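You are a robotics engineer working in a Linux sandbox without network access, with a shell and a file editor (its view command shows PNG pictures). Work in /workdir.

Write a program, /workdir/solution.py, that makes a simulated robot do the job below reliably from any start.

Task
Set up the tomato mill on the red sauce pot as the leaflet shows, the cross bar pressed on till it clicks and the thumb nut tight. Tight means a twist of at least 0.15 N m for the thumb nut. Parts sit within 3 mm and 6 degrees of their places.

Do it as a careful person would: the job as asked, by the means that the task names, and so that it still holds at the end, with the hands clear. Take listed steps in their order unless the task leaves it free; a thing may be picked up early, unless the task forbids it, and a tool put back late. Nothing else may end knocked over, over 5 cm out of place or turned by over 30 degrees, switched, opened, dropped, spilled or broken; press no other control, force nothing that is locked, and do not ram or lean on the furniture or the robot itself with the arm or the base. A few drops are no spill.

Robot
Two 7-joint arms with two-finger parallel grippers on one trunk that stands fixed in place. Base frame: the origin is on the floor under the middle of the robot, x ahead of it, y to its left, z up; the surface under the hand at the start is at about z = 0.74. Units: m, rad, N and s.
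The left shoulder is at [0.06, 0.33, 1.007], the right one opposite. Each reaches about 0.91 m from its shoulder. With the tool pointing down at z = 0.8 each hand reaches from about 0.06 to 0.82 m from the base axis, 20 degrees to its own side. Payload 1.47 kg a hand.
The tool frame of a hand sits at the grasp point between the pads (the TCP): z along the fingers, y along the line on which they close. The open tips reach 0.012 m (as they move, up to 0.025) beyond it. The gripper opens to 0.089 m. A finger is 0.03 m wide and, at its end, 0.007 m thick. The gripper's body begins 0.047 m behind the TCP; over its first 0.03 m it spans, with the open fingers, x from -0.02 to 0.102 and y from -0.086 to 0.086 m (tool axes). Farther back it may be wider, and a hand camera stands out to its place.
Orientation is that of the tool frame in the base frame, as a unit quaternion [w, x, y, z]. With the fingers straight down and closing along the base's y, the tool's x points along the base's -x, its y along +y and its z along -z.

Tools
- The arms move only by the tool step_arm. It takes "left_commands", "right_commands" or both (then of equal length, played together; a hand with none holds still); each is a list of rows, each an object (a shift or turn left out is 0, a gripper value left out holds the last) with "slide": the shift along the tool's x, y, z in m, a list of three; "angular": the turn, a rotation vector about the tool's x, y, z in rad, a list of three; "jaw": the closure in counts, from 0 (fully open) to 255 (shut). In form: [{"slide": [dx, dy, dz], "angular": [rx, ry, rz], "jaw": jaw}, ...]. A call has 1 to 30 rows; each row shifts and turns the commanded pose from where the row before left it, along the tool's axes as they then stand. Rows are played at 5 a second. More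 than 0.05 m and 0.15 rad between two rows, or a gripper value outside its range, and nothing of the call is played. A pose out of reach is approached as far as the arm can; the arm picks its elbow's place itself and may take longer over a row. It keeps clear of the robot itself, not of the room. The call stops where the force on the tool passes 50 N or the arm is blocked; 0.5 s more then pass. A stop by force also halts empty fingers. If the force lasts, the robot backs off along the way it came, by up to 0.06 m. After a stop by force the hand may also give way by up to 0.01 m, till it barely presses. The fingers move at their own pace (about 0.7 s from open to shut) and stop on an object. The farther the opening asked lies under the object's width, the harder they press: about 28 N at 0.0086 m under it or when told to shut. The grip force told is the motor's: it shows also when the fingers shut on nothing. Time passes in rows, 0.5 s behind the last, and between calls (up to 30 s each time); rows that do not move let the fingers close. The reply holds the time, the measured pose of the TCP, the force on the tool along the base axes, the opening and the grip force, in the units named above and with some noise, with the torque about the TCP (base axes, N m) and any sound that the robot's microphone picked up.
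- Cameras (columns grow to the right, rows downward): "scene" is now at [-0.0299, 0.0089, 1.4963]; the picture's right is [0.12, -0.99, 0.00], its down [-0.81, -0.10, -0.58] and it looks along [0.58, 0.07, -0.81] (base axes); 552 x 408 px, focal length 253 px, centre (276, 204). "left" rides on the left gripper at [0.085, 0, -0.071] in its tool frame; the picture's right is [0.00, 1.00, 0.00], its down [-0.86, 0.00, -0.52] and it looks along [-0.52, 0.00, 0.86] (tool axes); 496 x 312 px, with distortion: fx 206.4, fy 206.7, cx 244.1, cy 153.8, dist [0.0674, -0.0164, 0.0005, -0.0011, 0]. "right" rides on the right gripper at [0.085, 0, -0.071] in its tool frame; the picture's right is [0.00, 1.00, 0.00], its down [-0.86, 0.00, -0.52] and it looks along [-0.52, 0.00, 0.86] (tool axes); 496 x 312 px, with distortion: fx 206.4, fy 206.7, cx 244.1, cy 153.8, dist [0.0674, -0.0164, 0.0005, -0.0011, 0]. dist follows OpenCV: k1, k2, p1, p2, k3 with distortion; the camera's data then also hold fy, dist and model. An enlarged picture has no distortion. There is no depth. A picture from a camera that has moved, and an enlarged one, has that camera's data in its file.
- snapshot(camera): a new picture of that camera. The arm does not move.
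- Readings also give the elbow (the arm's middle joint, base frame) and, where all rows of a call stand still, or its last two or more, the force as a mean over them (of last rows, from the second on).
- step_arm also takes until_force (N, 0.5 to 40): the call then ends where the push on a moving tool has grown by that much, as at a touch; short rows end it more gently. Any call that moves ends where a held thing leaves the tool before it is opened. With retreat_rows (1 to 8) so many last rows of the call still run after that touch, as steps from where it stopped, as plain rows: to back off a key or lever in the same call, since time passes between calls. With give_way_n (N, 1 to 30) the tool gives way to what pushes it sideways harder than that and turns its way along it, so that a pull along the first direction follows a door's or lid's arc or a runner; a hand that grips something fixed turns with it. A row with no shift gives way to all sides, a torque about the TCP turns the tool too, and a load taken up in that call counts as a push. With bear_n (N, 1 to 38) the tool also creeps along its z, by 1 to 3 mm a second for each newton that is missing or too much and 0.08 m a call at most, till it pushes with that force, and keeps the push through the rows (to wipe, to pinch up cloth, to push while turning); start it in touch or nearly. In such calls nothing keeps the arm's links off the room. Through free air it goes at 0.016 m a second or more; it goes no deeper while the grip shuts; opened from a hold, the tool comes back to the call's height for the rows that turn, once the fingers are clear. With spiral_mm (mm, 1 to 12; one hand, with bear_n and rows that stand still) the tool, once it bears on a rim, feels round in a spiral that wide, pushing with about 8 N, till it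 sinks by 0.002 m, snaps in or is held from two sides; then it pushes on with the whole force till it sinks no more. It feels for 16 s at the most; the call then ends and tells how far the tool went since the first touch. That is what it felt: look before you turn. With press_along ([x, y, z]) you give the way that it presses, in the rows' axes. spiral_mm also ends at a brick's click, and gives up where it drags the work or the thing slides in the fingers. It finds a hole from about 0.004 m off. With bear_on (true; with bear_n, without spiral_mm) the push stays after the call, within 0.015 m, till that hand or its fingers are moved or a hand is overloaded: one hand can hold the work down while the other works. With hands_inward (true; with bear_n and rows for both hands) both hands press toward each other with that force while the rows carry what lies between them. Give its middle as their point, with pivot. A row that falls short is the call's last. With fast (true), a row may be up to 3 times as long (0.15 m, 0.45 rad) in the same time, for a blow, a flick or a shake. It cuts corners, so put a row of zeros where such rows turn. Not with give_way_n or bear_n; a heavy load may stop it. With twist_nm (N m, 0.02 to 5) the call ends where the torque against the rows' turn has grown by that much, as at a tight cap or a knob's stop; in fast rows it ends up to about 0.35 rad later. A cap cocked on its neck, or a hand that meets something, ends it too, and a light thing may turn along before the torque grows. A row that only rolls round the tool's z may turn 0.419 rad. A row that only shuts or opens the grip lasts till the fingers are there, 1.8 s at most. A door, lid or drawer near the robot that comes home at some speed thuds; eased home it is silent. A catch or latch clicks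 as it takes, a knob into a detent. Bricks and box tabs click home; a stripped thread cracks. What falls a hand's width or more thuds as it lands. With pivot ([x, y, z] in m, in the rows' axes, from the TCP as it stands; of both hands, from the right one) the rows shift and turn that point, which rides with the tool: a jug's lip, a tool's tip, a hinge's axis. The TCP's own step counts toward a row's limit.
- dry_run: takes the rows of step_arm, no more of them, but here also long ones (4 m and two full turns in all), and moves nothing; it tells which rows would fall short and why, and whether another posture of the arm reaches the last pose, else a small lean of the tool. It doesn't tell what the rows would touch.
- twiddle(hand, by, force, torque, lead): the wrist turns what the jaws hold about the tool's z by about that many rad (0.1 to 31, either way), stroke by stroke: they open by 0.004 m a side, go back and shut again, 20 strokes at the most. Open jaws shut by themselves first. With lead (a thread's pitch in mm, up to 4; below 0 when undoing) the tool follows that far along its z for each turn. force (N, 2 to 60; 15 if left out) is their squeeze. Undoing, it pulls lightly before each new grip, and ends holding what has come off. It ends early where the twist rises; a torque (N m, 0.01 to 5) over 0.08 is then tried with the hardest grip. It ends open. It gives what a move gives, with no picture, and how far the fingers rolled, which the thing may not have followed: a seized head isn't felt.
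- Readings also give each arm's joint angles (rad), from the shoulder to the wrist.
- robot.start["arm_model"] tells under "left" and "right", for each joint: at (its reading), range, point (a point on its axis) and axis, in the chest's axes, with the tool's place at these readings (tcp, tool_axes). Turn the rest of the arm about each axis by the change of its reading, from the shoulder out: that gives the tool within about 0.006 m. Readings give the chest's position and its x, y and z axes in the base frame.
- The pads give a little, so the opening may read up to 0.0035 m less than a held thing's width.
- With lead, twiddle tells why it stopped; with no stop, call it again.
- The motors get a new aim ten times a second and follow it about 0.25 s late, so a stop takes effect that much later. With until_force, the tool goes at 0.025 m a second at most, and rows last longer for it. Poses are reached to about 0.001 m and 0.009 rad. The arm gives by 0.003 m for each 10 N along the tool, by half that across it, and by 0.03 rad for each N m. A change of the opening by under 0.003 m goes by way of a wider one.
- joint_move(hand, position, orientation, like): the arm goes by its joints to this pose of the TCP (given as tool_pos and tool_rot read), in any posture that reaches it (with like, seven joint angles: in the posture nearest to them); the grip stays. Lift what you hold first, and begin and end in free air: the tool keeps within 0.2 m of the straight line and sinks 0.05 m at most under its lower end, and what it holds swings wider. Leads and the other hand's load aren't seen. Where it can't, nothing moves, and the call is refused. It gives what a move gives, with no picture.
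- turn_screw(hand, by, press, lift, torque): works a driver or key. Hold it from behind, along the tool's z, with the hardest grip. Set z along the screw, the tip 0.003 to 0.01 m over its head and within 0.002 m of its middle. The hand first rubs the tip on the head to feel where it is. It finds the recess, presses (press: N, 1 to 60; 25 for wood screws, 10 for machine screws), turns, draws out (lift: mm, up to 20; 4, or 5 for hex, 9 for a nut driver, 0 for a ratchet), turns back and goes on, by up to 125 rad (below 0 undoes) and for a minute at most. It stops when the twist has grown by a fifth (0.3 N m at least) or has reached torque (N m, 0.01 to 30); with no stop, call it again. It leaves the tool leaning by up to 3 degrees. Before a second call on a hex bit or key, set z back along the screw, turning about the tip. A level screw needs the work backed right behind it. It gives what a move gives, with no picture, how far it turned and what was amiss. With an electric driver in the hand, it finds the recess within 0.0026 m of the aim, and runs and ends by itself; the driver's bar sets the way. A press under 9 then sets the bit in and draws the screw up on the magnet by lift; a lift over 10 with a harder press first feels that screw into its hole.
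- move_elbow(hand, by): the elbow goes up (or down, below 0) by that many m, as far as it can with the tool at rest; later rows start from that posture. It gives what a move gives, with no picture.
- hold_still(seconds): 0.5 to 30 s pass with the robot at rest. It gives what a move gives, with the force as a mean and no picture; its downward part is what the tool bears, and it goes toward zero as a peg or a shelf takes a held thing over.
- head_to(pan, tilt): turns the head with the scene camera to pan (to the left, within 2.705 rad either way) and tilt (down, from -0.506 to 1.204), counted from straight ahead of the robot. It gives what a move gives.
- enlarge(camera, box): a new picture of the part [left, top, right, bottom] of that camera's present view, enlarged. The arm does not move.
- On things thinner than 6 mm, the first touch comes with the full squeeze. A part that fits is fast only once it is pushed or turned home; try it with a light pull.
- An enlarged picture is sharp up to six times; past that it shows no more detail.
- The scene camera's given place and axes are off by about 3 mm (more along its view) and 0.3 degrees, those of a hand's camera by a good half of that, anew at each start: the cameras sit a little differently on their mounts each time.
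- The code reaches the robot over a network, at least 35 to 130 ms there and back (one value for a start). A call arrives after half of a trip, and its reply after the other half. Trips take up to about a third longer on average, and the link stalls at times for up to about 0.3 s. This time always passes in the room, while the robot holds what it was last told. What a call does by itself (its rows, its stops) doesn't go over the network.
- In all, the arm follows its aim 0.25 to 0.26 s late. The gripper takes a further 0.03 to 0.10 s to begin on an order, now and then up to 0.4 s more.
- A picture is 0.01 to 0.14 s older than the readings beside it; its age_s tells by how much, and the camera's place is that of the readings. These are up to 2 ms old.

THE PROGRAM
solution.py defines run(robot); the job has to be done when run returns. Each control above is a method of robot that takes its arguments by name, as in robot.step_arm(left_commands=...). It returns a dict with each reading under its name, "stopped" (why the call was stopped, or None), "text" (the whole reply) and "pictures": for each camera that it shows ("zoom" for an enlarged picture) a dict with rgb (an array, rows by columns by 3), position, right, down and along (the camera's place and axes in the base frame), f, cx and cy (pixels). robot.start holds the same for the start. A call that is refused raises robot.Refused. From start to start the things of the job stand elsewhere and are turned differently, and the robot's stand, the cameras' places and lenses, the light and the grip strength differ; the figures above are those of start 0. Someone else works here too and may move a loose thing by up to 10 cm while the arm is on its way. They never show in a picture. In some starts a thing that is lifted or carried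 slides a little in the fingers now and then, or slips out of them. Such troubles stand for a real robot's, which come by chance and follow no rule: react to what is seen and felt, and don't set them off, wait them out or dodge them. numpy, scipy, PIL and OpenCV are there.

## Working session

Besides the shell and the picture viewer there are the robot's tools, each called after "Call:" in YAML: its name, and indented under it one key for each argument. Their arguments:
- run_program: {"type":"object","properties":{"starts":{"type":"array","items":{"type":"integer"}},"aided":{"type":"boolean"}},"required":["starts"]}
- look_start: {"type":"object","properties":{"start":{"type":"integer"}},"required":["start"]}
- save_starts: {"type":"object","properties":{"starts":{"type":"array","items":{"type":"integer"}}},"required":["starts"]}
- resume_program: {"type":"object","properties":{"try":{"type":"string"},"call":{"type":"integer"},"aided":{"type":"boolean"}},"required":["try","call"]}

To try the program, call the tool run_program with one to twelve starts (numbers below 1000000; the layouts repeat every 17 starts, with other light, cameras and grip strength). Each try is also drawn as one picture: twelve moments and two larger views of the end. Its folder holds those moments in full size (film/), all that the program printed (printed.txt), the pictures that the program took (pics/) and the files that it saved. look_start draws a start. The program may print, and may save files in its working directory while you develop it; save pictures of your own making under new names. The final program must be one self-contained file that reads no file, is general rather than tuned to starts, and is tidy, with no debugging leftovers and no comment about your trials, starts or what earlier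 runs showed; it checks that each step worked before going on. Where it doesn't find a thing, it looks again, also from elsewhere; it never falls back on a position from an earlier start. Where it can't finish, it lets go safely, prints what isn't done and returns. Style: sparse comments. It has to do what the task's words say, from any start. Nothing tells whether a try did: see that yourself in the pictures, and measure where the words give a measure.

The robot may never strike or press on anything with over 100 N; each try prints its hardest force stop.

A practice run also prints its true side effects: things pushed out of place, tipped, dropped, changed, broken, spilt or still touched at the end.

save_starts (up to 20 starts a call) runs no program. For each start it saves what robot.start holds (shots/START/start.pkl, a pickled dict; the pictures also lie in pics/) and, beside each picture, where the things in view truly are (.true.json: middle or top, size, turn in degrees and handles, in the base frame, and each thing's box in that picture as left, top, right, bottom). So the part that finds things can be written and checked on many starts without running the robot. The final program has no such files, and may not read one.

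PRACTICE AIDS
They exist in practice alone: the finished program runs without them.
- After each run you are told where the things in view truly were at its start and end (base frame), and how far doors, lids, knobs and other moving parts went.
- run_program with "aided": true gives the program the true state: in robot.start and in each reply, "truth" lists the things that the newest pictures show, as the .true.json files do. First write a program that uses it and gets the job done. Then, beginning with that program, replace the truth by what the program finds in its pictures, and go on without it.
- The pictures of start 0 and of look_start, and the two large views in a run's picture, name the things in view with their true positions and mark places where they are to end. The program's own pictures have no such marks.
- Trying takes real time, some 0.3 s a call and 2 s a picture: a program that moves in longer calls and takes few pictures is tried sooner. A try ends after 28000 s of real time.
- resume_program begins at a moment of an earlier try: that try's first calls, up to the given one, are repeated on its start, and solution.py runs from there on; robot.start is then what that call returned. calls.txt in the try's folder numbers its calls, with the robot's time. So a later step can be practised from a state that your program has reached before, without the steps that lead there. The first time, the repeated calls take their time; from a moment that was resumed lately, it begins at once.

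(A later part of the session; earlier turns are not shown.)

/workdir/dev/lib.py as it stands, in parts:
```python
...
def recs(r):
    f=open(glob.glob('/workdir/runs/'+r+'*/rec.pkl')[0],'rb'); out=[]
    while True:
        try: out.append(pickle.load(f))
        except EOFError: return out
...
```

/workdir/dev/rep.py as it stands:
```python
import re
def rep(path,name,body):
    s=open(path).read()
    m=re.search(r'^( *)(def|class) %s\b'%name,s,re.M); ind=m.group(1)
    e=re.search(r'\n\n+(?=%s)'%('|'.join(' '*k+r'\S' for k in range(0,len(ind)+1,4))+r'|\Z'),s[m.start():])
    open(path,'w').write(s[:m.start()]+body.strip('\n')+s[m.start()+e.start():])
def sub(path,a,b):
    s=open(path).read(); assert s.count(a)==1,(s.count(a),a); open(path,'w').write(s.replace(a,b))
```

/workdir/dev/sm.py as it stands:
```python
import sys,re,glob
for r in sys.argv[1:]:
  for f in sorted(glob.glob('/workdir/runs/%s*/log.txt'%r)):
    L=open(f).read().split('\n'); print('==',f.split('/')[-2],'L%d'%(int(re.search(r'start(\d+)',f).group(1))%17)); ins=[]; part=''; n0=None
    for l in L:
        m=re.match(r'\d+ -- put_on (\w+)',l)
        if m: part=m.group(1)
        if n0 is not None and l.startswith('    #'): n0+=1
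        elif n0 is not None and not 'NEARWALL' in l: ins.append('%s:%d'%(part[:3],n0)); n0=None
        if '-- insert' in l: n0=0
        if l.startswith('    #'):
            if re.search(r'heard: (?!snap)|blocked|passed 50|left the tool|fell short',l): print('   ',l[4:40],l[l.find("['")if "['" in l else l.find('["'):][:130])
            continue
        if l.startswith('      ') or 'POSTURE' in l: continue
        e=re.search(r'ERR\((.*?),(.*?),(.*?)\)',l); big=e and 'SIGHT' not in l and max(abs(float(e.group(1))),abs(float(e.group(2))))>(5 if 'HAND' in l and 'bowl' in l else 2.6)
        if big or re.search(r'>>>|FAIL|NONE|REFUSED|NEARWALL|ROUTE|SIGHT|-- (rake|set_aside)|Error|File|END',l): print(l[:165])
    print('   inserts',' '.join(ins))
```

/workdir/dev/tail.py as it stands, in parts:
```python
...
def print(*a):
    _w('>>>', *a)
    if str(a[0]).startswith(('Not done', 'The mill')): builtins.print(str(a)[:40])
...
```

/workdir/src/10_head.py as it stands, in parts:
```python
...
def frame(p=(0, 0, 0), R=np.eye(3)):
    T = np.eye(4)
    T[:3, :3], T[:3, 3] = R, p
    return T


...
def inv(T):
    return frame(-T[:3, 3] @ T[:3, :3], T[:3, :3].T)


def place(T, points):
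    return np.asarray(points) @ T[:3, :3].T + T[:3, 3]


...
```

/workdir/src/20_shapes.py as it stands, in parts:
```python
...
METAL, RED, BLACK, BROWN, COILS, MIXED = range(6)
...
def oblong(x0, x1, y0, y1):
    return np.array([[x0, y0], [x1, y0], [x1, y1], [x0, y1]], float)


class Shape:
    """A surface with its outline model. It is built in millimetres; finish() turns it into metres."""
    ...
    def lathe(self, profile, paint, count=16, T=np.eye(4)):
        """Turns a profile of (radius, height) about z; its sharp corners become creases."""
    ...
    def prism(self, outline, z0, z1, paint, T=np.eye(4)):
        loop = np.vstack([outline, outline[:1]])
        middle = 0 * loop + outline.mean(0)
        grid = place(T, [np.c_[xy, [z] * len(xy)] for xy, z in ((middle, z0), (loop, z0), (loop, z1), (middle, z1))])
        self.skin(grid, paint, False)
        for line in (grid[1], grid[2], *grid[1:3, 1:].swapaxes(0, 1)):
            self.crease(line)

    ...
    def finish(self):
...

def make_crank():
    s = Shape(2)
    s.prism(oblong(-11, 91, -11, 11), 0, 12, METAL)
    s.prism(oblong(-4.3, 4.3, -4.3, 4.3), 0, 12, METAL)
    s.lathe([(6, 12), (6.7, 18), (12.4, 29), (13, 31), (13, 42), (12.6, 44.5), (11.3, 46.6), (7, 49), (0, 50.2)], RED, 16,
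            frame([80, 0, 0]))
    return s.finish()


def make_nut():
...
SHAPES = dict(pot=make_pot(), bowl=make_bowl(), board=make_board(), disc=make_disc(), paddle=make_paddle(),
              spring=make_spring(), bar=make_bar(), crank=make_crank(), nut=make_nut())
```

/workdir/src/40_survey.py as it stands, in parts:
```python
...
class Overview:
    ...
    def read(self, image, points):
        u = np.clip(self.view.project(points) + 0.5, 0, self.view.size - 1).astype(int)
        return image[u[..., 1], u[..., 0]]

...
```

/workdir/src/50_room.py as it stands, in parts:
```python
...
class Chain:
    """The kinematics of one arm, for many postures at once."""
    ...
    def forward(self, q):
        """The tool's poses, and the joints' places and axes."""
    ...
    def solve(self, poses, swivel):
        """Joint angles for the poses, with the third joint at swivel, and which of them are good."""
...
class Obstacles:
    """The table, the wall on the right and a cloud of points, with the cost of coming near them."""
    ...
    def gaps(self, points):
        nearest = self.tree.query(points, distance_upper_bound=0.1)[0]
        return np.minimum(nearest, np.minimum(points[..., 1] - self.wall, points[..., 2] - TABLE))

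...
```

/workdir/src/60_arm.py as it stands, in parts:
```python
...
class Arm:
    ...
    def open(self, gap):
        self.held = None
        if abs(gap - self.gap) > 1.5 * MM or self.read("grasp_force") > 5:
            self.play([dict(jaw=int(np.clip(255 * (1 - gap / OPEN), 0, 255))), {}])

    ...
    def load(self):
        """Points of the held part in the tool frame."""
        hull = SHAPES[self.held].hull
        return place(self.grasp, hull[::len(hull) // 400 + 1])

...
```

```bash
cd /workdir; export OMP_NUM_THREADS=1 OPENBLAS_NUM_THREADS=1; python3 - <<'E'
exec(open('dev/rep.py').read())
rep('src/20_shapes.py','make_crank','''
def make_crank():
    s = Shape(2)
    s.prism(oblong(-10.6, 91, -11, 11), 0, 12, METAL)
    s.prism(oblong(-4.2, 4.2, -4.2, 4.2), 0, 12, METAL)
    s.lathe([(6, 12), (6.7, 18), (12.2, 29), (12.5, 31), (12.5, 42), (12.2, 44.2), (10, 46.2), (5, 48.3), (0, 49.4)], RED, 16,
            frame([79.8, 0, 0]))
    return s.finish()
''')
E
python3 dev/t_hand.py crank 026 027 029 030; grep -h "MATCH" runs/026_start5*/log.txt runs/030*/log.txt | grep "\] *$" | grep -v "l[0-9.]* ERR.*cpu[0-9]* $" | cut -c1-170
```

```text
027_start40 51 crank  [0.5 1.5 0.1] -> [0.9 5.3 2.5] [0.41, 0.55, 0.65, 0.64, 0.55, 0.56]
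027_start40 52 crank  [0.9 1.7 0.2] -> [0.9 5.3 2.5] [0.53, 0.55, 0.52, 0.54, 0.53, 0.47]
crank 30 mean [0.7 1.6 0.4 0.9 1.1 0.7] p90 [1.1 2.9 0.6 1.5 1.9 1. ]
47 MATCH#0 bowl ok [0.85 0.78 0.76 0.73] (483.8,363.3,740.4) y17.7 l0.1 ERR(0.3,1.5,0.5) dy-0.3 tilt0 cpu5 [ 0.4  0.7  1.7  0.9 -0.2 -0.5]
186 MATCH#14 bowl ok [0.78 0.67 0.69 0.68] (532.6,77.5,804.6) y174.8 l0.2 ERR(-0.3,0.0,0.6) dy-0.2 tilt0 cpu12 [-0.7 -0.   4.  -0.6  2.3  0.7]
935 MATCH#76 pot ok [0.26 0.33 0.24] (532.1,78.6,741.0) y175.9 l0.6 ERR(-0.0,0.4,0.1) dy-0.1 tilt0 cpu1 [-0.7 -0.   4.  -0.6  2.3  0.7]
935 MATCH#77 bowl ok [0.63 0.49 0.48] (528.8,77.5,804.4) y174.7 l0.1 ERR(0.1,-0.0,0.5) dy-0.3 tilt0 cpu1 [-0.7 -0.   4.  -0.6  2.3  0.7]
935 MATCH#78 nut FAIL [0.67 0.58 0.  ] (527.7,78.3,917.0) y-7.7 l3.7 ERR(-0.6,-0.1,-1.5) dy0.0 tilt2 cpu0 [-0.7 -0.   4.  -0.6  2.3  0.7]
957 MATCH#79 pot ok [0.34 0.28 0.29] (531.7,78.0,740.9) y175.0 l0.6 ERR(-0.4,-0.2,0.1) dy-1.0 tilt0 cpu1 [-0.7 -0.   4.  -0.6  2.3  0.7]
957 MATCH#80 bowl ok [0.63 0.51 0.49] (529.0,77.6,804.5) y174.7 l0.1 ERR(0.2,0.1,0.6) dy-0.3 tilt0 cpu1 [-0.7 -0.   4.  -0.6  2.3  0.7]
957 MATCH#81 nut FAIL [0.64 0.57 0.  ] (527.5,78.7,917.2) y-4.8 l3.3 ERR(-0.7,0.2,-1.3) dy0.0 tilt2 cpu0 [-0.7 -0.   4.  -0.6  2.3  0.7]
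978 MATCH#82 pot ok [0.26 0.35 0.23] (531.9,79.0,740.9) y175.3 l0.6 ERR(-0.2,0.8,0.0) dy-0.7 tilt0 cpu1 [-0.7 -0.   4.  -0.6  2.3  0.7]
978 MATCH#83 bowl ok [0.63 0.49 0.5 ] (529.0,77.8,804.3) y174.7 l0.1 ERR(0.2,0.3,0.4) dy-0.3 tilt0 cpu1 [-0.7 -0.   4.  -0.6  2.3  0.7]
978 MATCH#84 nut FAIL [0.61 0.55 0.  ] (527.4,78.5,917.1) y-8.8 l3.4 ERR(-0.8,0.0,-1.4) dy0.0 tilt2 cpu0 [-0.7 -0.   4.  -0.6  2.3  0.7]
1000 MATCH#85 pot ok [0.3  0.3  0.29] (531.8,78.6,740.8) y175.2 l0.6 ERR(-0.3,0.4,-0.0) dy-0.8 tilt0 cpu1 [-0.7 -0.   4.  -0.6  2.3  0.7]
1000 MATCH#86 bowl ok [0.63 0.51 0.51] (529.0,77.4,804.7) y174.8 l0.0 ERR(0.2,-0.0,0.9) dy-0.2 tilt0 cpu1 [-0.7 -0.   4.  -0.6  2.3  0.7]
1000 MATCH#87 nut FAIL [0.66 0.55 0.  ] (527.2,78.8,917.2) y3.5 l3.7 ERR(-1.1,0.3,-1.3) dy0.0 tilt2 cpu0 [-0.7 -0.   4.  -0.6  2.3  0.7]
1021 MATCH#88 pot ok [0.29 0.29 0.3 ] (531.8,78.4,740.8) y175.0 l0.6 ERR(-0.3,0.1,-0.1) dy-1.0 tilt0 cpu1 [-0.7 -0.   4.  -0.6  2.3  0.7]
1021 MATCH#89 bowl ok [0.6  0.52 0.49] (528.8,77.6,804.3) y174.7 l0.1 ERR(0.1,0.1,0.5) dy-0.3 tilt0 cpu1 [-0.7 -0.   4.  -0.6  2.3  0.7]
1021 MATCH#90 nut FAIL [0.64 0.56 0.  ] (527.6,79.2,917.1) y0.0 l3.0 ERR(-0.7,0.6,-1.4) dy0.0 tilt2 cpu0 [-0.7 -0.   4.  -0.6  2.3  0.7]
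44 MATCH#0 bowl ok [0.79 0.64 0.71 0.63] (497.0,356.5,740.7) y151.0 l0.2 ERR(0.4,1.7,0.7) dy-0.0 tilt0 cpu5 [ 1.1 -1.5  3.3 -0.3 -1.4  1.1]
129 MATCH#9 bowl ok [0.86 0.68 0.72 0.73] (588.7,63.8,804.4) y171.7 l0.1 ERR(1.1,0.0,0.5) dy-0.3 tilt0 cpu9 [-0.2 -1.6  3.6  0.1 -1.2  1.1]
764 MATCH#61 pot ok [0.47 0.33 0.27] (591.9,64.4,740.2) y172.4 l0.1 ERR(0.3,1.2,0.1) dy-1.6 tilt0 cpu1 [-0.2 -1.6  3.6  0.1 -1.2  1.1]
764 MATCH#62 bowl ok [0.68 0.58 0.6 ] (586.7,65.8,803.9) y171.8 l0.3 ERR(0.3,-0.1,-0.1) dy-0.2 tilt0 cpu2 [-0.2 -1.6  3.6  0.1 -1.2  1.1]
764 MATCH#63 nut FAIL [0.64 0.58 0.  ] (585.7,66.2,916.6) y-8.7 l0.4 ERR(-0.3,0.1,-1.4) dy0.0 tilt1 cpu0 [-0.2 -1.6  3.6  0.1 -1.2  1.1]
780 MATCH#64 pot ok [0.39 0.34 0.33] (592.2,63.7,740.2) y171.8 l0.1 ERR(0.7,0.4,0.1) dy-2.2 tilt0 cpu1 [-0.2 -1.6  3.6  0.1 -1.2  1.1]
780 MATCH#65 bowl ok [0.56 0.6  0.58] (587.3,65.3,804.2) y171.5 l0.1 ERR(0.8,-0.5,0.3) dy-0.5 tilt0 cpu1 [-0.2 -1.6  3.6  0.1 -1.2  1.1]
780 MATCH#66 nut FAIL [0.66 0.56 0.  ] (585.7,66.7,917.1) y-6.3 l3.3 ERR(0.2,0.8,-1.3) dy0.0 tilt1 cpu0 [-0.2 -1.6  3.6  0.1 -1.2  1.1]
795 MATCH#67 pot ok [0.31 0.36 0.33] (592.6,63.9,740.2) y171.9 l0.1 ERR(1.0,0.6,0.1) dy-2.1 tilt0 cpu1 [-0.2 -1.6  3.6  0.1 -1.2  1.1]
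795 MATCH#68 bowl ok [0.57 0.57 0.6 ] (587.1,65.4,804.1) y171.6 l0.2 ERR(0.7,-0.5,0.2) dy-0.4 tilt0 cpu1 [-0.2 -1.6  3.6  0.1 -1.2  1.1]
795 MATCH#69 nut FAIL [0.62 0.64 0.  ] (585.6,66.4,916.9) y-12.1 l1.6 ERR(-0.3,0.6,-1.3) dy0.0 tilt1 cpu0 [-0.2 -1.6  3.6  0.1 -1.2  1.1]
811 MATCH#70 pot ok [0.48 0.37 0.34] (591.6,64.0,740.2) y171.6 l0.1 ERR(0.0,0.8,0.1) dy-2.4 tilt0 cpu1 [-0.2 -1.6  3.6  0.1 -1.2  1.1]
811 MATCH#71 bowl ok [0.65 0.57 0.61] (586.7,65.7,804.0) y171.7 l0.3 ERR(0.3,-0.2,-0.0) dy-0.3 tilt0 cpu1 [-0.2 -1.6  3.6  0.1 -1.2  1.1]
811 MATCH#72 nut FAIL [0.61 0.54 0.  ] (585.6,66.2,916.6) y-7.8 l0.2 ERR(-0.4,0.2,-1.4) dy0.0 tilt1 cpu0 [-0.2 -1.6  3.6  0.1 -1.2  1.1]
826 MATCH#73 pot ok [0.41 0.37 0.35] (591.9,63.6,740.2) y171.2 l0.1 ERR(0.3,0.3,0.1) dy-2.8 tilt0 cpu1 [-0.2 -1.6  3.6  0.1 -1.2  1.1]
826 MATCH#74 bowl ok [0.58 0.59 0.62] (586.8,65.3,804.1) y171.6 l0.1 ERR(0.3,-0.6,0.2) dy-0.4 tilt0 cpu1 [-0.2 -1.6  3.6  0.1 -1.2  1.1]
826 MATCH#75 nut FAIL [0.62 0.61 0.  ] (585.1,66.2,916.9) y-3.6 l1.1 ERR(-1.0,0.3,-1.2) dy0.0 tilt1 cpu0 [-0.2 -1.6  3.6  0.1 -1.2  1.1]
42 MATCH#0 bowl ok [0.82 0.79 0.8  0.46] (629.3,331.5,740.1) y34.6 l0.1 ERR(-1.1,-1.6,0.1) dy-0.4 tilt0 cpu7 [1.8 0.6 2.6 0.5 3.  2.2]
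199 MATCH#14 bowl ok [0.89 0.76 0.78 0.77] (592.2,50.4,804.1) y175.7 l0.1 ERR(0.3,0.1,0.3) dy-0.3 tilt0 cpu12 [-0.  -0.5 -0.2 -1.2 -1.7  0.5]
48 MATCH#0 bowl ok [0.9  0.78 0.77 0.79] (494.6,303.7,740.1) y114.6 l0.1 ERR(-1.4,-1.2,0.1) dy-0.4 tilt0 cpu7 [ 0.5 -1.3 -0.8  2.7  1.9  0.1]
153 MATCH#9 bowl ok [0.88 0.74 0.81 0.7 ] (578.2,32.2,804.0) y-179.6 l0.1 ERR(1.2,0.3,0.1) dy0.4 tilt0 cpu12 [-0.6  0.4 -1.4 -3.1 -0.3  2.2]
972 MATCH#70 pot ok [0.76 0.7  0.71] (579.6,30.7,740.0) y-179.6 l0.0 ERR(0.6,-0.2,-0.0) dy-0.6 tilt0 cpu4 [-0.6  0.4 -1.4 -3.1 -0.3  2.2]
972 MATCH#71 bowl ok [0.64 0.6  0.62] (574.4,38.5,804.0) y176.0 l0.2 ERR(0.5,1.0,0.0) dy-0.0 tilt0 cpu9 [-0.6  0.4 -1.4 -3.1 -0.3  2.2]
972 MATCH#72 bar ok [0.63 0.82 0.64] (574.9,37.9,887.7) y-94.1 l0.5 ERR(0.9,0.9,-0.6) dy-0.1 tilt0 cpu4 [-0.6  0.4 -1.4 -3.1 -0.3  2.2]
1018 MATCH#74 pot ok [0.71 0.69 0.73] (579.5,30.9,740.0) y-179.5 l0.0 ERR(0.5,-0.1,-0.1) dy-0.5 tilt0 cpu4 [-0.6  0.4 -1.4 -3.1 -0.3  2.2]
1018 MATCH#75 bowl ok [0.63 0.64 0.6 ] (579.8,30.4,804.0) y-179.8 l0.1 ERR(-0.2,1.3,0.1) dy0.2 tilt0 cpu10 [-0.6  0.4 -1.4 -3.1 -0.3  2.2]
1018 MATCH#76 bar ok [0.59 0.79 0.68] (580.7,30.0,887.6) y-89.8 l0.6 ERR(0.6,1.0,-0.7) dy0.2 tilt0 cpu4 [-0.6  0.4 -1.4 -3.1 -0.3  2.2]
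42 MATCH#0 bowl ok [0.9  0.77 0.82 0.64] (528.4,360.0,740.0) y117.6 l0.1 ERR(1.0,-0.1,0.1) dy-0.4 tilt0 cpu7 [-0.5 -1.   1.2 -0.5  0.4  0.3]
174 MATCH#11 bowl ok [0.91 0.76 0.76 0.75] (580.1,71.5,804.2) y173.0 l0.1 ERR(0.4,-0.2,0.3) dy-0.0 tilt0 cpu12 [ 0.7  0.2 -1.6 -2.   0.  -0.2]
870 MATCH#63 pot ok [0.71 0.71 0.72] (579.7,70.4,740.1) y172.7 l0.1 ERR(-0.3,0.6,-0.0) dy-0.3 tilt0 cpu5 [ 0.7  0.2 -1.6 -2.   0.  -0.2]
870 MATCH#64 bowl ok [0.62 0.64 0.57] (576.5,70.4,804.6) y172.6 l0.2 ERR(0.1,1.5,0.6) dy0.6 tilt0 cpu8 [ 0.7  0.2 -1.6 -2.   0.  -0.2]
870 MATCH#65 bar ok [0.67 0.83 0.7 ] (577.2,70.0,888.2) y82.2 l0.2 ERR(0.2,1.0,0.1) dy0.2 tilt0 cpu4 [ 0.7  0.2 -1.6 -2.   0.  -0.2]
916 MATCH#67 pot ok [0.71 0.66 0.67] (579.8,70.4,740.1) y172.8 l0.1 ERR(-0.3,0.5,-0.0) dy-0.2 tilt0 cpu4 [ 0.7  0.2 -1.6 -2.   0.  -0.2]
916 MATCH#68 bowl ok [0.65 0.65 0.58] (579.4,71.2,804.5) y172.9 l0.2 ERR(-0.2,0.4,0.6) dy-0.1 tilt0 cpu8 [ 0.7  0.2 -1.6 -2.   0.  -0.2]
916 MATCH#69 bar ok [0.68 0.79 0.7 ] (579.9,70.7,888.2) y82.6 l0.4 ERR(-0.1,0.7,0.0) dy-0.4 tilt0 cpu3 [ 0.7  0.2 -1.6 -2.   0.  -0.2]
44 MATCH#0 bowl ok [0.89 0.82 0.77 0.53] (622.0,317.7,740.0) y40.0 l0.1 ERR(0.8,-0.9,0.1) dy-0.0 tilt0 cpu7 [ 0.2 -0.8  1.2 -1.6  0.9  2. ]
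148 MATCH#9 bowl ok [0.89 0.76 0.81 0.7 ] (570.6,40.2,804.1) y175.8 l0.0 ERR(0.7,-0.1,0.1) dy-0.2 tilt0 cpu14 [-2.3  0.7 -0.4 -1.2 -3.3  1.5]
49 MATCH#0 bowl ok [0.89 0.83 0.85 0.73] (638.0,156.1,740.0) y5.6 l0.0 ERR(-1.3,0.5,0.1) dy-0.4 tilt0 cpu9 [-0.8 -0.4  0.2  0.3 -2.  -0.2]
241 MATCH#16 bowl ok [0.82 0.77 0.68 0.6 ] (686.8,-105.9,804.1) y175.3 l0.1 ERR(0.0,-0.3,0.3) dy0.3 tilt0 cpu11 [ 1.1 -0.4  0.1 -0.9  3.3  1. ]
906 MATCH#70 pot ok [0.66 0.62 0.64] (686.1,-107.9,740.0) y-5.6 l0.1 ERR(0.1,-0.9,-0.0) dy-0.6 tilt0 cpu4 [ 1.1 -0.4  0.1 -0.9  3.3  1. ]
906 MATCH#71 bowl ok [0.53 0.56 0.59] (684.7,-106.7,804.5) y175.2 l0.1 ERR(-0.0,-0.2,0.6) dy0.2 tilt0 cpu8 [ 1.1 -0.4  0.1 -0.9  3.3  1. ]
906 MATCH#72 bar ok [0.87 0.57 0.59] (685.3,-106.6,887.9) y85.0 l0.9 ERR(0.2,0.4,-0.3) dy-0.0 tilt0 cpu4 [ 1.1 -0.4  0.1 -0.9  3.3  1. ]
953 MATCH#74 pot ok [0.66 0.66 0.64] (685.8,-107.9,740.0) y-5.5 l0.0 ERR(-0.2,-0.9,-0.1) dy-0.5 tilt0 cpu4 [ 1.1 -0.4  0.1 -0.9  3.3  1. ]
953 MATCH#75 bowl ok [0.51 0.59 0.6 ] (685.7,-106.9,804.5) y174.9 l0.1 ERR(-0.1,-0.4,0.5) dy-0.1 tilt0 cpu8 [ 1.1 -0.4  0.1 -0.9  3.3  1. ]
953 MATCH#76 bar ok [0.89 0.63 0.6 ] (686.4,-107.0,887.9) y84.7 l0.8 ERR(0.4,0.0,-0.5) dy-0.3 tilt0 cpu4 [ 1.1 -0.4  0.1 -0.9  3.3  1. ]
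48 MATCH#0 bowl ok [0.86 0.84 0.81 0.78] (509.7,377.0,739.9) y22.5 l0.1 ERR(0.5,0.2,0.0) dy-0.5 tilt0 cpu7 [ 0.2  0.3 -5.  -1.6  2.1 -2.3]
183 MATCH#11 bowl ok [0.84 0.74 0.77 0.75] (585.1,63.4,804.2) y178.4 l0.1 ERR(1.1,1.2,0.3) dy0.4 tilt0 cpu12 [-0.4 -1.5 -0.2 -0.8 -0.8  0.6]
817 MATCH#61 pot ok [0.6  0.64 0.62] (586.6,61.1,740.0) y177.8 l0.0 ERR(0.7,0.1,-0.0) dy-0.2 tilt0 cpu4 [-0.4 -1.5 -0.2 -0.8 -0.8  0.6]
817 MATCH#62 bowl ok [0.63 0.58 0.58] (584.0,63.9,804.8) y178.1 l0.2 ERR(0.0,0.6,0.8) dy0.1 tilt0 cpu9 [-0.4 -1.5 -0.2 -0.8 -0.8  0.6]
817 MATCH#63 bar ok [0.55 0.75 0.58] (584.6,63.3,888.5) y87.8 l0.6 ERR(0.6,0.3,-0.1) dy-0.2 tilt0 cpu4 [-0.4 -1.5 -0.2 -0.8 -0.8  0.6]
863 MATCH#65 pot ok [0.67 0.66 0.65] (586.3,60.7,740.1) y177.7 l0.1 ERR(0.4,-0.2,0.0) dy-0.3 tilt0 cpu4 [-0.4 -1.5 -0.2 -0.8 -0.8  0.6]
863 MATCH#66 bowl ok [0.61 0.58 0.57] (587.2,59.0,804.8) y177.9 l0.2 ERR(0.3,0.7,0.8) dy-0.1 tilt0 cpu9 [-0.4 -1.5 -0.2 -0.8 -0.8  0.6]
863 MATCH#67 bar ok [0.58 0.77 0.63] (587.9,58.4,888.4) y87.7 l0.6 ERR(-0.1,0.4,-0.2) dy-0.3 tilt0 cpu4 [-0.4 -1.5 -0.2 -0.8 -0.8  0.6]
909 MATCH#69 pot ok [0.68 0.68 0.65] (586.4,60.8,740.1) y177.8 l0.1 ERR(0.4,-0.1,-0.0) dy-0.2 tilt0 cpu4 [-0.4 -1.5 -0.2 -0.8 -0.8  0.6]
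909 MATCH#70 bowl ok [0.6  0.61 0.57] (586.5,62.0,804.8) y177.9 l0.2 ERR(0.6,0.7,0.7) dy-0.1 tilt0 cpu8 [-0.4 -1.5 -0.2 -0.8 -0.8  0.6]
909 MATCH#71 bar ok [0.59 0.77 0.62] (587.0,61.4,888.3) y87.5 l0.5 ERR(-0.1,0.4,-0.2) dy-0.5 tilt0 cpu4 [-0.4 -1.5 -0.2 -0.8 -0.8  0.6]
```

```bash
cd /workdir; grep -v "^    #" runs/030_start38/log.txt | sed -n '12,62p' | cut -c1-175
```

```text
48 MATCH#0 bowl ok [0.9  0.78 0.77 0.79] (494.6,303.7,740.1) y114.6 l0.1 ERR(-1.4,-1.2,0.1) dy-0.4 tilt0 cpu7 [ 0.5 -1.3 -0.8  2.7  1.9  0.1]
48 -- bring_pot call 20
61 MATCH#1 pot ok [0.8  0.72] (578.6,30.5,740.5) y-179.1 l0.1 ERR(-0.3,-0.3,0.4) dy-0.1 tilt0 cpu3 
69 MATCH#2 bowl ok [0.89 0.83] (494.6,303.8,740.1) y114.6 l0.1 ERR(-1.5,-1.0,0.1) dy-0.4 tilt0 cpu3 
69 PLAN bowl  tilt 25 pitch 25 yaw -3 gap 18 q [-0.39  0.19  0.    2.09  0.44  1.1  -0.7 ] cpu0
84 GRASP#3 bowl ok [0.89 0.83 0.74] (494.6,303.8,740.2) y114.6 l0.2 ERR(-1.5,-1.1,0.2) dy-0.4 tilt0 gap 4.8
86 HAND#4 bowl ok [0.47, 0.45, 0.45, 0.45] d [-1.5 -0.1  1.4] [ 2.7  0.1 -0.5] (494.3,307.0,764.5) y115.1 l3.1 ERR(-2.0,-1.0,4.7) dy0.1 tilt3 cpu5
86 -- put_on bowl call 36
98 BASE#5 pot ok [0.65] (578.2,30.6,740.8) y-179.1 l0.0 ERR(-0.8,-0.3,0.7) dy-0.1 tilt0 gap 4.8
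98 HAND#6 bowl ok [0.37, 0.35, 0.36, 0.36] d [-0.2 -0.2 -0.2] [ 0.4  0.3 -0.5] (578.3,31.2,869.1) y-178.8 l0.5 ERR(1.6,-1.9,0.9) dy0.2 tilt0 cpu6
108 HAND#7 bowl ok [0.36, 0.36, 0.36, 0.35] d [ 0.5 -0.1  0.1] [-0.1 -0.6  0.4] (577.6,30.9,818.6) y-179.9 l0.3 ERR(0.7,-1.9,0.7) dy0.1 tilt0 cpu6
115 -- insert call 46
134 MATCH#8 bowl ok [0.87 0.8 ] (577.0,31.7,803.5) y-179.5 l0.3 ERR(-0.1,-0.1,-0.6) dy0.5 tilt0 cpu3 
134 -- install disc call 62
153 MATCH#9 bowl ok [0.88 0.74 0.81 0.7 ] (578.2,32.2,804.0) y-179.6 l0.1 ERR(1.2,0.3,0.1) dy0.4 tilt0 cpu12 [-0.6  0.4 -1.4 -3.1 -0.3  2.2]
170 MATCH#10 disc ok [0.94 0.5 ] (441.8,-164.1,740.0) y12.7 l0.0 ERR(-0.2,-0.1,0.0) dy0.0 tilt0 cpu0 
170 PLAN disc  tilt 0 pitch 0 yaw -58 gap 28 q [0.41 0.03 0.   2.42 0.   0.7  1.42] cpu0
172 POSTURE [0.41 0.03 0.   2.42 0.   0.7  1.42] [0.581, 0.03, -0.173, 2.412, 0.005, 0.703, 1.415]
181 GRASP#11 disc ok [0.94 0.46 0.8 ] (441.8,-164.2,740.0) y8.8 l0.0 ERR(-0.2,-0.2,-0.1) dy0.0 tilt0 gap 13.8
183 HAND#12 disc ok [0.82, 0.82, 0.82, 0.83] d [-0.3  0.4  0.7] [-0.1 -0.2  0. ] (441.5,-164.7,769.2) y9.0 l0.2 ERR(-0.4,-0.7,-1.0) dy0.0 tilt0 cpu1
183 -- put_on disc call 83
188 BASE#13 bowl ok [0.65] (578.2,32.3,803.9) y-179.3 l0.2 ERR(1.3,0.5,0.1) dy0.7 tilt0 gap 13.8
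188 HAND#14 disc ok [0.7, 0.7, 0.7, 0.7] d [ 0.2 -0.1  2.8] [-0.   0.1 -0. ] (578.3,32.2,909.8) y-59.7 l0.1 ERR(0.3,0.2,-0.4) dy0.0 tilt0 cpu1
195 HAND#15 disc ok [0.71, 0.71, 0.71, 0.56] d [-0.1 -0.1  0.2] [ 0.  -0.2 -0. ] (577.8,32.8,817.8) y-59.6 l0.3 ERR(-0.2,-0.2,-0.5) dy0.0 tilt0 cpu1
197 -- insert call 91
217 MATCH#16 disc ok [0.53 0.77] (578.9,32.4,808.4) y-62.4 l1.3 ERR(1.1,0.5,-0.9) dy0.0 tilt0 cpu0 
217 MATCH#17 bowl ok [0.85 0.74] (578.1,32.2,803.5) y-179.6 l0.2 ERR(1.1,0.1,-0.5) dy0.4 tilt0 cpu4 
217 -- install paddle call 108
217 POSTURE [-0.03 -0.02  0.    2.37 -1.08  0.64  1.34] [0.145, -0.014, -0.178, 2.372, -1.082, 0.644, 1.344]
223 POSTURE [-0.06 -0.06  0.    2.44 -1.11  0.62  2.93] [0.108, -0.063, -0.161, 2.438, -1.121, 0.628, 2.939]
226 MATCH#18 paddle ok [0.68 0.69] (588.3,-490.4,741.0) y22.4 l6.1 ERR(1.3,-0.3,5.7) dy0.4 tilt6 cpu3 
226 PLAN paddle  tilt 26 pitch 30 yaw 81 gap 24 q [-0.09  0.26  0.    1.96 -0.57  0.95 -1.17] cpu1
244 GRASP#19 paddle ok [0.67 0.69 0.59] (588.2,-490.4,741.1) y22.5 l6.1 ERR(1.1,-0.2,5.8) dy0.5 tilt6 gap 10.0
246 HAND#20 paddle ok [0.58, 0.54, 0.58, 0.56] d [0.3 0.  0.1] [-0.  -0.   0.1] (588.7,-489.4,771.6) y22.4 l6.2 ERR(0.6,0.8,6.3) dy0.4 tilt6 cpu1
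246 -- put_on paddle call 121
250 BASE#21 bowl ok [0.34] (578.4,32.7,803.6) y-179.5 l0.2 ERR(4.5,-4.8,-0.5) dy4.5 tilt0 gap 10.0
250 HAND#22 paddle ok [0.45, 0.45, 0.43, 0.43] d [-1.6 -0.4  1.7] [-0.1 -6.9 -0. ] (589.1,26.5,905.9) y87.4 l7.1 ERR(0.8,0.3,7.4) dy-6.6 tilt7 cpu1
259 HAND#23 paddle ok [0.52, 0.52, 0.52, 0.52] d [ 0.3  0.1 -0.4] [-0.3 -0.3  0.1] (579.8,33.8,835.7) y87.8 l0.6 ERR(1.1,-0.2,-0.4) dy-6.2 tilt1 cpu1
261 -- insert call 129
310 MATCH#24 paddle ok [0.81 0.76] (575.3,35.6,810.3) y93.8 l0.1 ERR(0.2,-0.3,-0.7) dy-0.2 tilt0 cpu3 
310 >>> setback: the paddle does not sit in its place
310 -- back_off call 175
310 -- install paddle call 175
320 MATCH#25 bowl ok [0.79 0.76] (574.6,37.3,804.1) y175.7 l0.1 ERR(0.7,-0.1,0.1) dy-0.3 tilt0 cpu5 
330 MATCH#26 disc ok [0.29 0.84] (576.3,37.8,810.2) y-64.5 l2.2 ERR(1.7,2.1,-0.0) dy0.0 tilt0 cpu0 
335 MATCH#27 paddle ok [0.74 0.79] (575.3,35.9,810.6) y93.8 l0.1 ERR(0.2,-0.0,-0.4) dy-0.2 tilt0 cpu3 
335 -- install spring call 187
344 MATCH#28 spring ok [0.48 0.66] (726.7,-333.8,740.0) y-7.2 l0.0 ERR(0.8,0.2,-0.2) dy0.0 tilt0 cpu2 
344 PLAN spring  tilt 15 pitch 15 yaw 150 gap 31 q [ 0.04  0.58  0.    1.65 -0.22  0.7  -2.42] cpu4
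360 GRASP#29 spring ok [0.47 0.65 0.66] (726.7,-333.9,740.0) y-6.7 l0.0 ERR(0.8,0.1,-0.2) dy0.0 tilt0 gap 17.2
362 HAND#30 spring ok [0.55, 0.53, 0.55, 0.52] d [-0.   0.5 -0.1] [-0.3 -1.3  0.1] (726.5,-333.5,769.3) y-6.8 l1.3 ERR(1.2,-0.4,-0.1) dy0.0 tilt0 cpu1
```

```bash
cd /workdir; awk '/^217 MATCH#16/,/^250 BASE/' runs/030_start38/log.txt | cut -c1-170; grep -n "" runs/030_start38/calls.txt | sed -n '104,124p' | cut -c1-260
```

```text
217 MATCH#16 disc ok [0.53 0.77] (578.9,32.4,808.4) y-62.4 l1.3 ERR(1.1,0.5,-0.9) dy0.0 tilt0 cpu0 
217 MATCH#17 bowl ok [0.85 0.74] (578.1,32.2,803.5) y-179.6 l0.2 ERR(1.1,0.1,-0.5) dy0.4 tilt0 cpu4 
217 -- install paddle call 108
    #109 joint_move r t223.4 p[544.4, -422.9, 911.7] F[-0.4, 0.6, 0.2] M[-0.02, 0.02, 0.01] gap 26.4 q3 -0.18 
217 POSTURE [-0.03 -0.02  0.    2.37 -1.08  0.64  1.34] [0.145, -0.014, -0.178, 2.372, -1.082, 0.644, 1.344]
    #111 joint_move r t226.5 p[525.7, -429.1, 907.3] F[-0.3, 0.5, -0.1] M[-0.01, 0.03, 0.02] gap 26.4 q3 -0.16 
223 POSTURE [-0.06 -0.06  0.    2.44 -1.11  0.62  2.93] [0.108, -0.063, -0.161, 2.438, -1.121, 0.628, 2.939]
226 MATCH#18 paddle ok [0.68 0.69] (588.3,-490.4,741.0) y22.4 l6.1 ERR(1.3,-0.3,5.7) dy0.4 tilt6 cpu3 
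226 PLAN paddle  tilt 26 pitch 30 yaw 81 gap 24 q [-0.09  0.26  0.    1.96 -0.57  0.95 -1.17] cpu1
    #113 step_arm r t232.2 p[525.8, -429.1, 907.4] F[0.6, 0.1, 0.3] M[0.03, 0.0, 0.02] gap 23.9 q3 -0.16 
    #114 joint_move r t235.4 p[556.7, -457.3, 912.4] F[0.1, -0.2, -0.6] M[0.01, -0.01, 0.0] gap 23.9 q3 -0.15 
    #115 joint_move r t238.5 p[579.8, -461.4, 902.2] F[-0.8, 0.6, 0.2] M[0.04, 0.0, -0.01] gap 23.9 q3 -0.01 
    #117 step_arm r t239.6 p[579.7, -461.5, 902.2] F[-0.5, 0.1, -0.3] M[0.01, -0.01, -0.03] gap 23.9 q3 -0.01 
    #118 step_arm r t243.3 p[580.4, -493.1, 839.1] F[0.7, -0.2, -0.7] M[0.01, 0.02, 0.02] gap 23.9 q3 -0.05 
    #119 step_arm r t244.5 p[580.4, -492.2, 839.2] F[-0.1, -0.2, 0.5] M[-0.04, 0.06, -0.01] gap 10.0 q3 -0.05 
244 GRASP#19 paddle ok [0.67 0.69 0.59] (588.2,-490.4,741.1) y22.5 l6.1 ERR(1.1,-0.2,5.8) dy0.5 tilt6 gap 10.0
    #120 step_arm r t246.5 p[580.6, -492.3, 869.8] F[0.4, -0.7, -1.6] M[-0.04, -0.01, 0.0] gap 10.0 q3 -0.04 
246 HAND#20 paddle ok [0.58, 0.54, 0.58, 0.56] d [0.3 0.  0.1] [-0.  -0.   0.1] (588.7,-489.4,771.6) y22.4 l6.2 ERR(0.6,0.8,6.3) dy0.4 tilt6 cpu1
246 -- put_on paddle call 121
    #122 joint_move r t248.5 p[580.5, -443.3, 949.2] F[1.1, -1.1, -1.6] M[-0.02, -0.01, 0.03] gap 10.0 q3 0.01 
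    #123 joint_move r t250.4 p[575.5, 35.1, 1005.0] F[-0.1, -0.2, -2.0] M[0.0, 0.05, 0.0] gap 10.0 q3 0.01 
250 BASE#21 bowl ok [0.34] (578.4,32.7,803.6) y-179.5 l0.2 ERR(4.5,-4.8,-0.5) dy4.5 tilt0 gap 10.0
104:104 213.4 s enlarge
105:105 213.6 s enlarge
106:106 216.7 s joint_move
107:107 216.8 s enlarge
108:108 217.0 s enlarge
109:109 223.4 s joint_move
110:110 223.6 s enlarge
111:111 226.5 s joint_move
112:112 226.6 s enlarge
113:113 232.2 s step_arm
114:114 235.4 s joint_move
115:115 238.5 s joint_move
116:116 238.6 s enlarge
117:117 239.6 s step_arm
118:118 243.3 s step_arm
119:119 244.5 s step_arm
120:120 246.5 s step_arm
121:121 246.7 s enlarge
122:122 248.5 s joint_move
123:123 250.4 s joint_move
124:124 250.5 s enlarge
```

```bash
cd /workdir; export OMP_NUM_THREADS=1 OPENBLAS_NUM_THREADS=1; cat > /tmp/t.py <<'E'
exec(open('/workdir/dev/lib.py').read())
R=recs('030_start38'); a,b=R[20],R[21]
st=pickle.load(open('/workdir/shots/4/start.pkl','rb')); ch=Chain(st,'right')
A=frame([.5805,-.4433,.9492],a['tool'][:3,:3]); B=b['tool']; G=inv(a['tool'])@a['T']
q,g=ch.solve(np.array([A,B]),0.01); print(q.round(2),g)
ob=Obstacles(-0.7,np.vstack([place(T,SHAPES[n].hull) for n,T in b['things'].items() if n!='paddle']))
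for t in np.linspace(0,1,26):
    T=ch.forward((q[0]+t*(q[1]-q[0]))[None])[0][0]; P=place(T@G,SHAPES['paddle'].hull)
    print('%.2f'%t,np.round(T[:3,3]*1000),'low %.0f gap %.1f'%(P[:,2].min()*1000,ob.gaps(P).min()*1000))
E
python3 /tmp/t.py
```

```text
[[-0.05  0.2   0.01  1.91 -0.53  1.07 -1.2 ]
 [ 0.78  0.43  0.01  1.46 -0.56  1.18 -1.6 ]] [ True  True]
0.00 [ 580. -443.  949.] low 850 gap 109.7
0.04 [ 588. -427.  952.] low 852 gap 112.1
0.08 [ 596. -410.  954.] low 855 gap 114.5
0.12 [ 602. -392.  956.] low 857 gap 116.9
0.16 [ 608. -374.  959.] low 859 gap 119.3
0.20 [ 614. -356.  961.] low 862 gap 121.7
0.24 [ 619. -338.  963.] low 864 gap 98.8
0.28 [ 623. -319.  966.] low 866 gap 99.5
0.32 [ 626. -300.  968.] low 869 gap 128.7
0.36 [ 629. -281.  970.] low 871 gap 131.0
0.40 [ 631. -262.  973.] low 873 gap 133.3
0.44 [ 633. -242.  975.] low 876 gap 135.6
0.48 [ 634. -222.  977.] low 878 gap 92.5
0.52 [ 634. -203.  979.] low 880 gap 74.1
0.56 [ 633. -183.  982.] low 882 gap 55.8
0.60 [ 631. -163.  984.] low 885 gap 38.0
0.64 [ 629. -143.  986.] low 887 gap 21.9
0.68 [ 626. -122.  988.] low 889 gap 12.6
0.72 [ 622. -102.  990.] low 891 gap 4.6
0.76 [618. -82. 992.] low 894 gap 7.4
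0.80 [613. -62. 995.] low 896 gap 10.3
0.84 [607. -43. 997.] low 898 gap 13.8
0.88 [600. -23. 999.] low 900 gap 16.9
0.92 [ 593.   -3. 1001.] low 902 gap 24.1
0.96 [ 584.   16. 1003.] low 904 gap 37.2
1.00 [ 575.   35. 1005.] low 906 gap 43.3
```

```bash
cd /workdir; for f in runs/02[3-9]*/log.txt runs/030*/log.txt; do grep -H -B3 "slipped out" $f | grep -v "POSTURE" | sed 's/runs.//;s/.log.txt.//' | cut -c1-150 | sed 's/M\[[^]]*\]//' | tail -n 9; done
```

```text
026_start50    #38 joint_move l t84.5 p[574.8, 347.0, 952.2] F[0.3, 0.2, 0.4]  gap 6.3 q3 -0.04 
026_start50    #39 joint_move l t85.6 p[574.7, 345.0, 949.3] F[0.6, -0.1, 0.9]  gap 0.0 q3 -0.04 ['stopped (left hand): the held 
026_start5086 >>> setback: the bowl slipped out of the hand
027_start35453 HAND#42 bar ok [0.9, 0.91, 0.9, 0.9] d [0.2 0.1 0.5] [-0.  -0.3 -0.2] (577.9,-361.8,768.9) y154.3 l0.3 ERR(-0.1,0.2,-0.7) dy0.3 tilt0 c
027_start35453 -- put_on bar call 323
027_start35    #324 joint_move r t456.0 p[594.8, 49.2, 970.7] F[-0.4, 1.2, 0.4]  gap 0.0 q3 0.02 ['stopped (right hand): the held
027_start35456 >>> setback: the bar slipped out of the hand
027_start40    #256 step_arm r t394.4 p[499.3, -275.5, 765.6] F[1.0, 0.2, -1.0]  gap 24.0 q3 -0.04 
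027_start40394 GRASP#38 bar ok [0.83 0.69 0.94] (499.8,-275.5,739.9) y45.1 l0.0 ERR(-0.2,-0.5,-0.1) dy0.1 tilt0 gap 24.0
027_start40    #257 step_arm r t396.5 p[500.9, -275.6, 796.8] F[-0.1, -0.6, -0.4]  gap 0.3 q3 -0.05 ['stopped in row 7 (right hand)
027_start40396 >>> setback: the bar slipped out of the hand
030_start37    #49 step_arm l t102.2 p[671.1, 413.5, 811.9] F[0.9, -0.6, 1.8]  gap 4.4 q3 -0.04 
030_start37102 GRASP#5 bowl ok [0.83 0.83 0.64] (629.1,331.7,740.1) y34.6 l0.1 ERR(-1.2,-1.4,0.2) dy-0.4 tilt0 gap 4.4
030_start37    #50 step_arm l t104.4 p[671.4, 413.0, 842.2] F[0.0, 0.1, 0.2]  gap 0.0 q3 -0.04 
030_start37104 >>> setback: the bowl slipped out of the hand
--
030_start37    #688 joint_move r t914.8 p[513.3, -297.1, 845.2] F[-0.1, 0.8, 0.6]  gap 22.4 q3 -0.01 
030_start37    #690 joint_move r t916.1 p[513.7, -297.3, 845.2] F[-0.7, -0.3, -0.9]  gap 0.0 q3 -0.01 ['stopped (right hand): the h
030_start37916 >>> the nut slipped out of the hand: looking further
030_start43    #283 joint_move r t482.8 p[474.5, -425.5, 1177.6] F[-0.6, -0.6, -0.2]  gap 22.0 q3 -0.01 ['heard: thud, thud']
030_start43    #284 joint_move r t483.9 p[465.4, -413.6, 1188.9] F[-1.1, 0.6, 1.6]  gap 0.0 q3 -0.01 ['stopped (right hand): the
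030_start43484 >>> setback: the bar slipped out of the hand
```

```bash
cd /workdir; grep -A9 "slipped out" runs/027_start35/log.txt | grep -v "^    #" | cut -c1-200; grep -B1 "slipped out" runs/027_start35/log.txt | cut -c1-400; grep -B6 "slipped out" runs/026_start50/log.txt | cut -c1-200;  grep -l "slip" runs/0[01]*/printed.txt runs/02[0-2]*/printed.txt 2>/dev/null
```

```text
456 >>> setback: the bar slipped out of the hand
456 -- back_off call 324
457 -- install bar call 325
462 MATCH#43 bowl ok [0.75 0.66] (580.3,74.8,804.5) y176.4 l0.2 ERR(0.3,0.3,0.5) dy0.4 tilt0 cpu4 
470 MATCH#44 spring ok [0.58 0.67] (578.8,77.5,849.2) y66.7 l4.4 ERR(-1.3,1.7,-5.5) dy0.0 tilt0 cpu1 
    #324 joint_move r t456.0 p[594.8, 49.2, 970.7] F[-0.4, 1.2, 0.4] M[-0.14, -0.11, 0.02] gap 0.0 q3 0.02 ['stopped (right hand): the held thing left the tool; the commanded pose is now the measured one']
456 >>> setback: the bar slipped out of the hand
    #36 step_arm l t80.7 p[574.8, 346.1, 841.5] F[0.3, 0.2, -4.3] M[-0.09, -0.24, 0.01] gap 4.8 q3 -0.03 
81 HAND#4 bowl ok [0.32, 0.58, 0.55, 0.48] d [-0.4  0.   2.2] [-2.2 -0.1  1.2] (485.3,362.2,763.6) y16.9 l2.1 ERR(-1.3,1.0,3.3) dy-0.1 tilt2 cpu2
81 -- put_on bowl call 37
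    #38 joint_move l t84.5 p[574.8, 347.0, 952.2] F[0.3, 0.2, 0.4] M[0.01, -0.03, -0.01] gap 6.3 q3 -0.04 
    #39 joint_move l t85.6 p[574.7, 345.0, 949.3] F[0.6, -0.1, 0.9] M[0.01, -0.02, -0.03] gap 0.0 q3 -0.04 ['stopped (left hand): the held thing left the tool; the commanded pose is now the measured o
84 POSTURE [ 0.47 -0.32  0.    2.63  0.15  0.36 -1.79] [0.031, 0.546, -0.035, 1.319, -0.058, 1.702, 1.365]
86 >>> setback: the bowl slipped out of the hand
```

```bash
cd /workdir; python3 dev/sm.py 030_start37 030_start43 030_start46 | cut -c1-170
```

```text
== 030_start37 L3
104 >>> setback: the bowl slipped out of the hand
    #51 step_arm l t105.3 p[671.2, 413.2 ['stopped in row 2 (left hand): the held thing left the tool; the commanded pose is now the measured one']
418 PLAN bar  NONE cpu0
432 >>> setback: the hand did not get hold of the bar
440 MATCH#41 bar FAIL [0.06 0.04] (625.5,-489.7,747.7) y154.4 l1.4 ERR(-78.4,-75.7,5.0) dy-9.6 tilt0 cpu1 
440 >>> the bar is not where it was expected: looking further
443 SIGHT#42 bar ['(707.5,-411.7,740.0) y163.7 l0.0ERR(3.5,2.3,-0.0) dy-0.3 tilt0'] cpu2
670 HAND#63 nut ok [0.45, 0.38, 0.37, 0.37] d [ 4.4  0.1 -3.1] [  0. -18.   0.] (592.5,52.1,965.9) y54.1 l17.8 ERR(4.3,-0.6,8.5) dy0.0 tilt4 cpu1
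869 >>> setback: the nut does not go into its place
870 -- set_aside call 655
870 >>> setback: there is no free spot for the nut
897 MATCH#68 nut FAIL [0.27 0.23] (561.8,54.0,975.9) y36.4 l7.2 ERR(-8.6,8.0,27.9) dy0.0 tilt32 cpu1 
897 >>> the nut is not where it was expected: looking further
902 SIGHT#69 nut [] cpu1
910 SIGHT#70 nut ['(545.9,-304.0,752.9) y155.7 l89.9ERR(-136.2,41.7,-230.0) dy0.0 tilt4', '(547.4,-296.1,759.1) y-0.9 l180.0ERR(-138.6,40.9,-230.0) dy0.0 tilt4'] cpu
    #690 joint_move r t916.1 p[513.7, -2 ['stopped (right hand): the held thing left the tool; the commanded pose is now the measured one']
916 >>> the nut slipped out of the hand: looking further
920 MATCH#71 nut FAIL [0.25 0.08] (565.3,-293.0,752.5) y89.9 l87.1 ERR(-47.1,-16.0,-0.1) dy0.0 tilt180 cpu1 
920 >>> the nut is not where it was expected: looking further
923 SIGHT#72 nut ['(621.7,-278.4,759.2) y1.9 l179.6ERR(-0.3,-1.4,0.0) dy0.0 tilt180', '(619.5,-278.4,740.0) y1.4 l0.0ERR(-2.5,-1.4,0.0) dy0.0 tilt180'] cpu3
933 PLAN nut  NONE cpu0
933 PLAN nut makeshift NONE cpu0
933 -- rake nut call 704
933 >>> setback: the nut lies where the hand cannot get at it
945 PLAN nut  NONE cpu0
945 PLAN nut makeshift NONE cpu0
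945 -- rake nut call 709
945 >>> setback: the nut lies where the hand cannot get at it
956 PLAN nut  NONE cpu0
956 PLAN nut makeshift NONE cpu0
956 -- rake nut call 714
956 >>> setback: the nut lies where the hand cannot get at it
968 PLAN nut  NONE cpu0
968 PLAN nut makeshift NONE cpu0
968 -- rake nut call 719
968 >>> setback: the nut lies where the hand cannot get at it
976 >>> Not done: fit the nut, tighten the nut, centre the mill
976 END cpu 197 
   inserts bow:14 dis:14 pad:17 spr:40 bar:102 cra:22 nut:187
== 030_start43 L9
71 PLAN bowl  NONE cpu1
79 GRASP#3 bowl the bowl has been moved [0.9  0.82 0.06] (637.9,156.3,740.0) y5.5 l0.1 ERR(-61.3,-13.0,0.1) dy1.5 tilt0 gap 18.6
79 >>> setback: the bowl has been moved
97 MATCH#5 bowl FAIL [0.06 0.06] (653.9,182.7,740.0) y0.0 l0.0 ERR(-58.3,11.2,0.1) dy-5.0 tilt0 cpu4 
97 >>> the bowl is not where it was expected: looking further
103 SIGHT#6 bowl ['(724.2,173.1,739.9) y4.6 l0.1ERR(12.0,1.6,-0.1) dy-0.4 tilt0'] cpu8
120 PLAN bowl  NONE cpu1
135 -- set_aside call 63
456 PLAN bar  NONE cpu0
468 -- set_aside call 277
468 >>> setback: there is no free spot for the bar
473 -- set_aside call 278
473 >>> setback: there is no free spot for the bar
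480 MATCH#43 bar FAIL [0.16 0.31] (593.4,-639.4,900.5) y-178.7 l4.7 ERR(47.1,-39.4,-97.8) dy3.3 tilt10 cpu1 
480 >>> the bar is not where it was expected: looking further
    #283 joint_move r t482.8 p[474.5, -4 ['heard: thud, thud']
    #284 joint_move r t483.9 p[465.4, -4 ['stopped (right hand): the held thing left the tool; the commanded pose is now the measured one']
484 >>> setback: the bar slipped out of the hand
486 SIGHT#44 bar ['(494.7,-417.7,740.0) y58.1 l0.0ERR(8.7,-0.7,-0.0) dy0.1 tilt0', '(481.0,-439.7,740.0) y58.1 l0.0ERR(-5.0,-22.7,-0.0) dy0.1 tilt0', '(490.9,-415.0,
971 >>> The mill is set up.
971 END cpu 224 
   inserts bow:16 dis:14 pad:19 spr:42 bar:35 cra:22 nut:22
== 030_start46 L12
928 >>> The mill is set up.
928 END cpu 204 
   inserts bow:14 dis:14 pad:18 spr:42 bar:28 cra:22 nut:13
```

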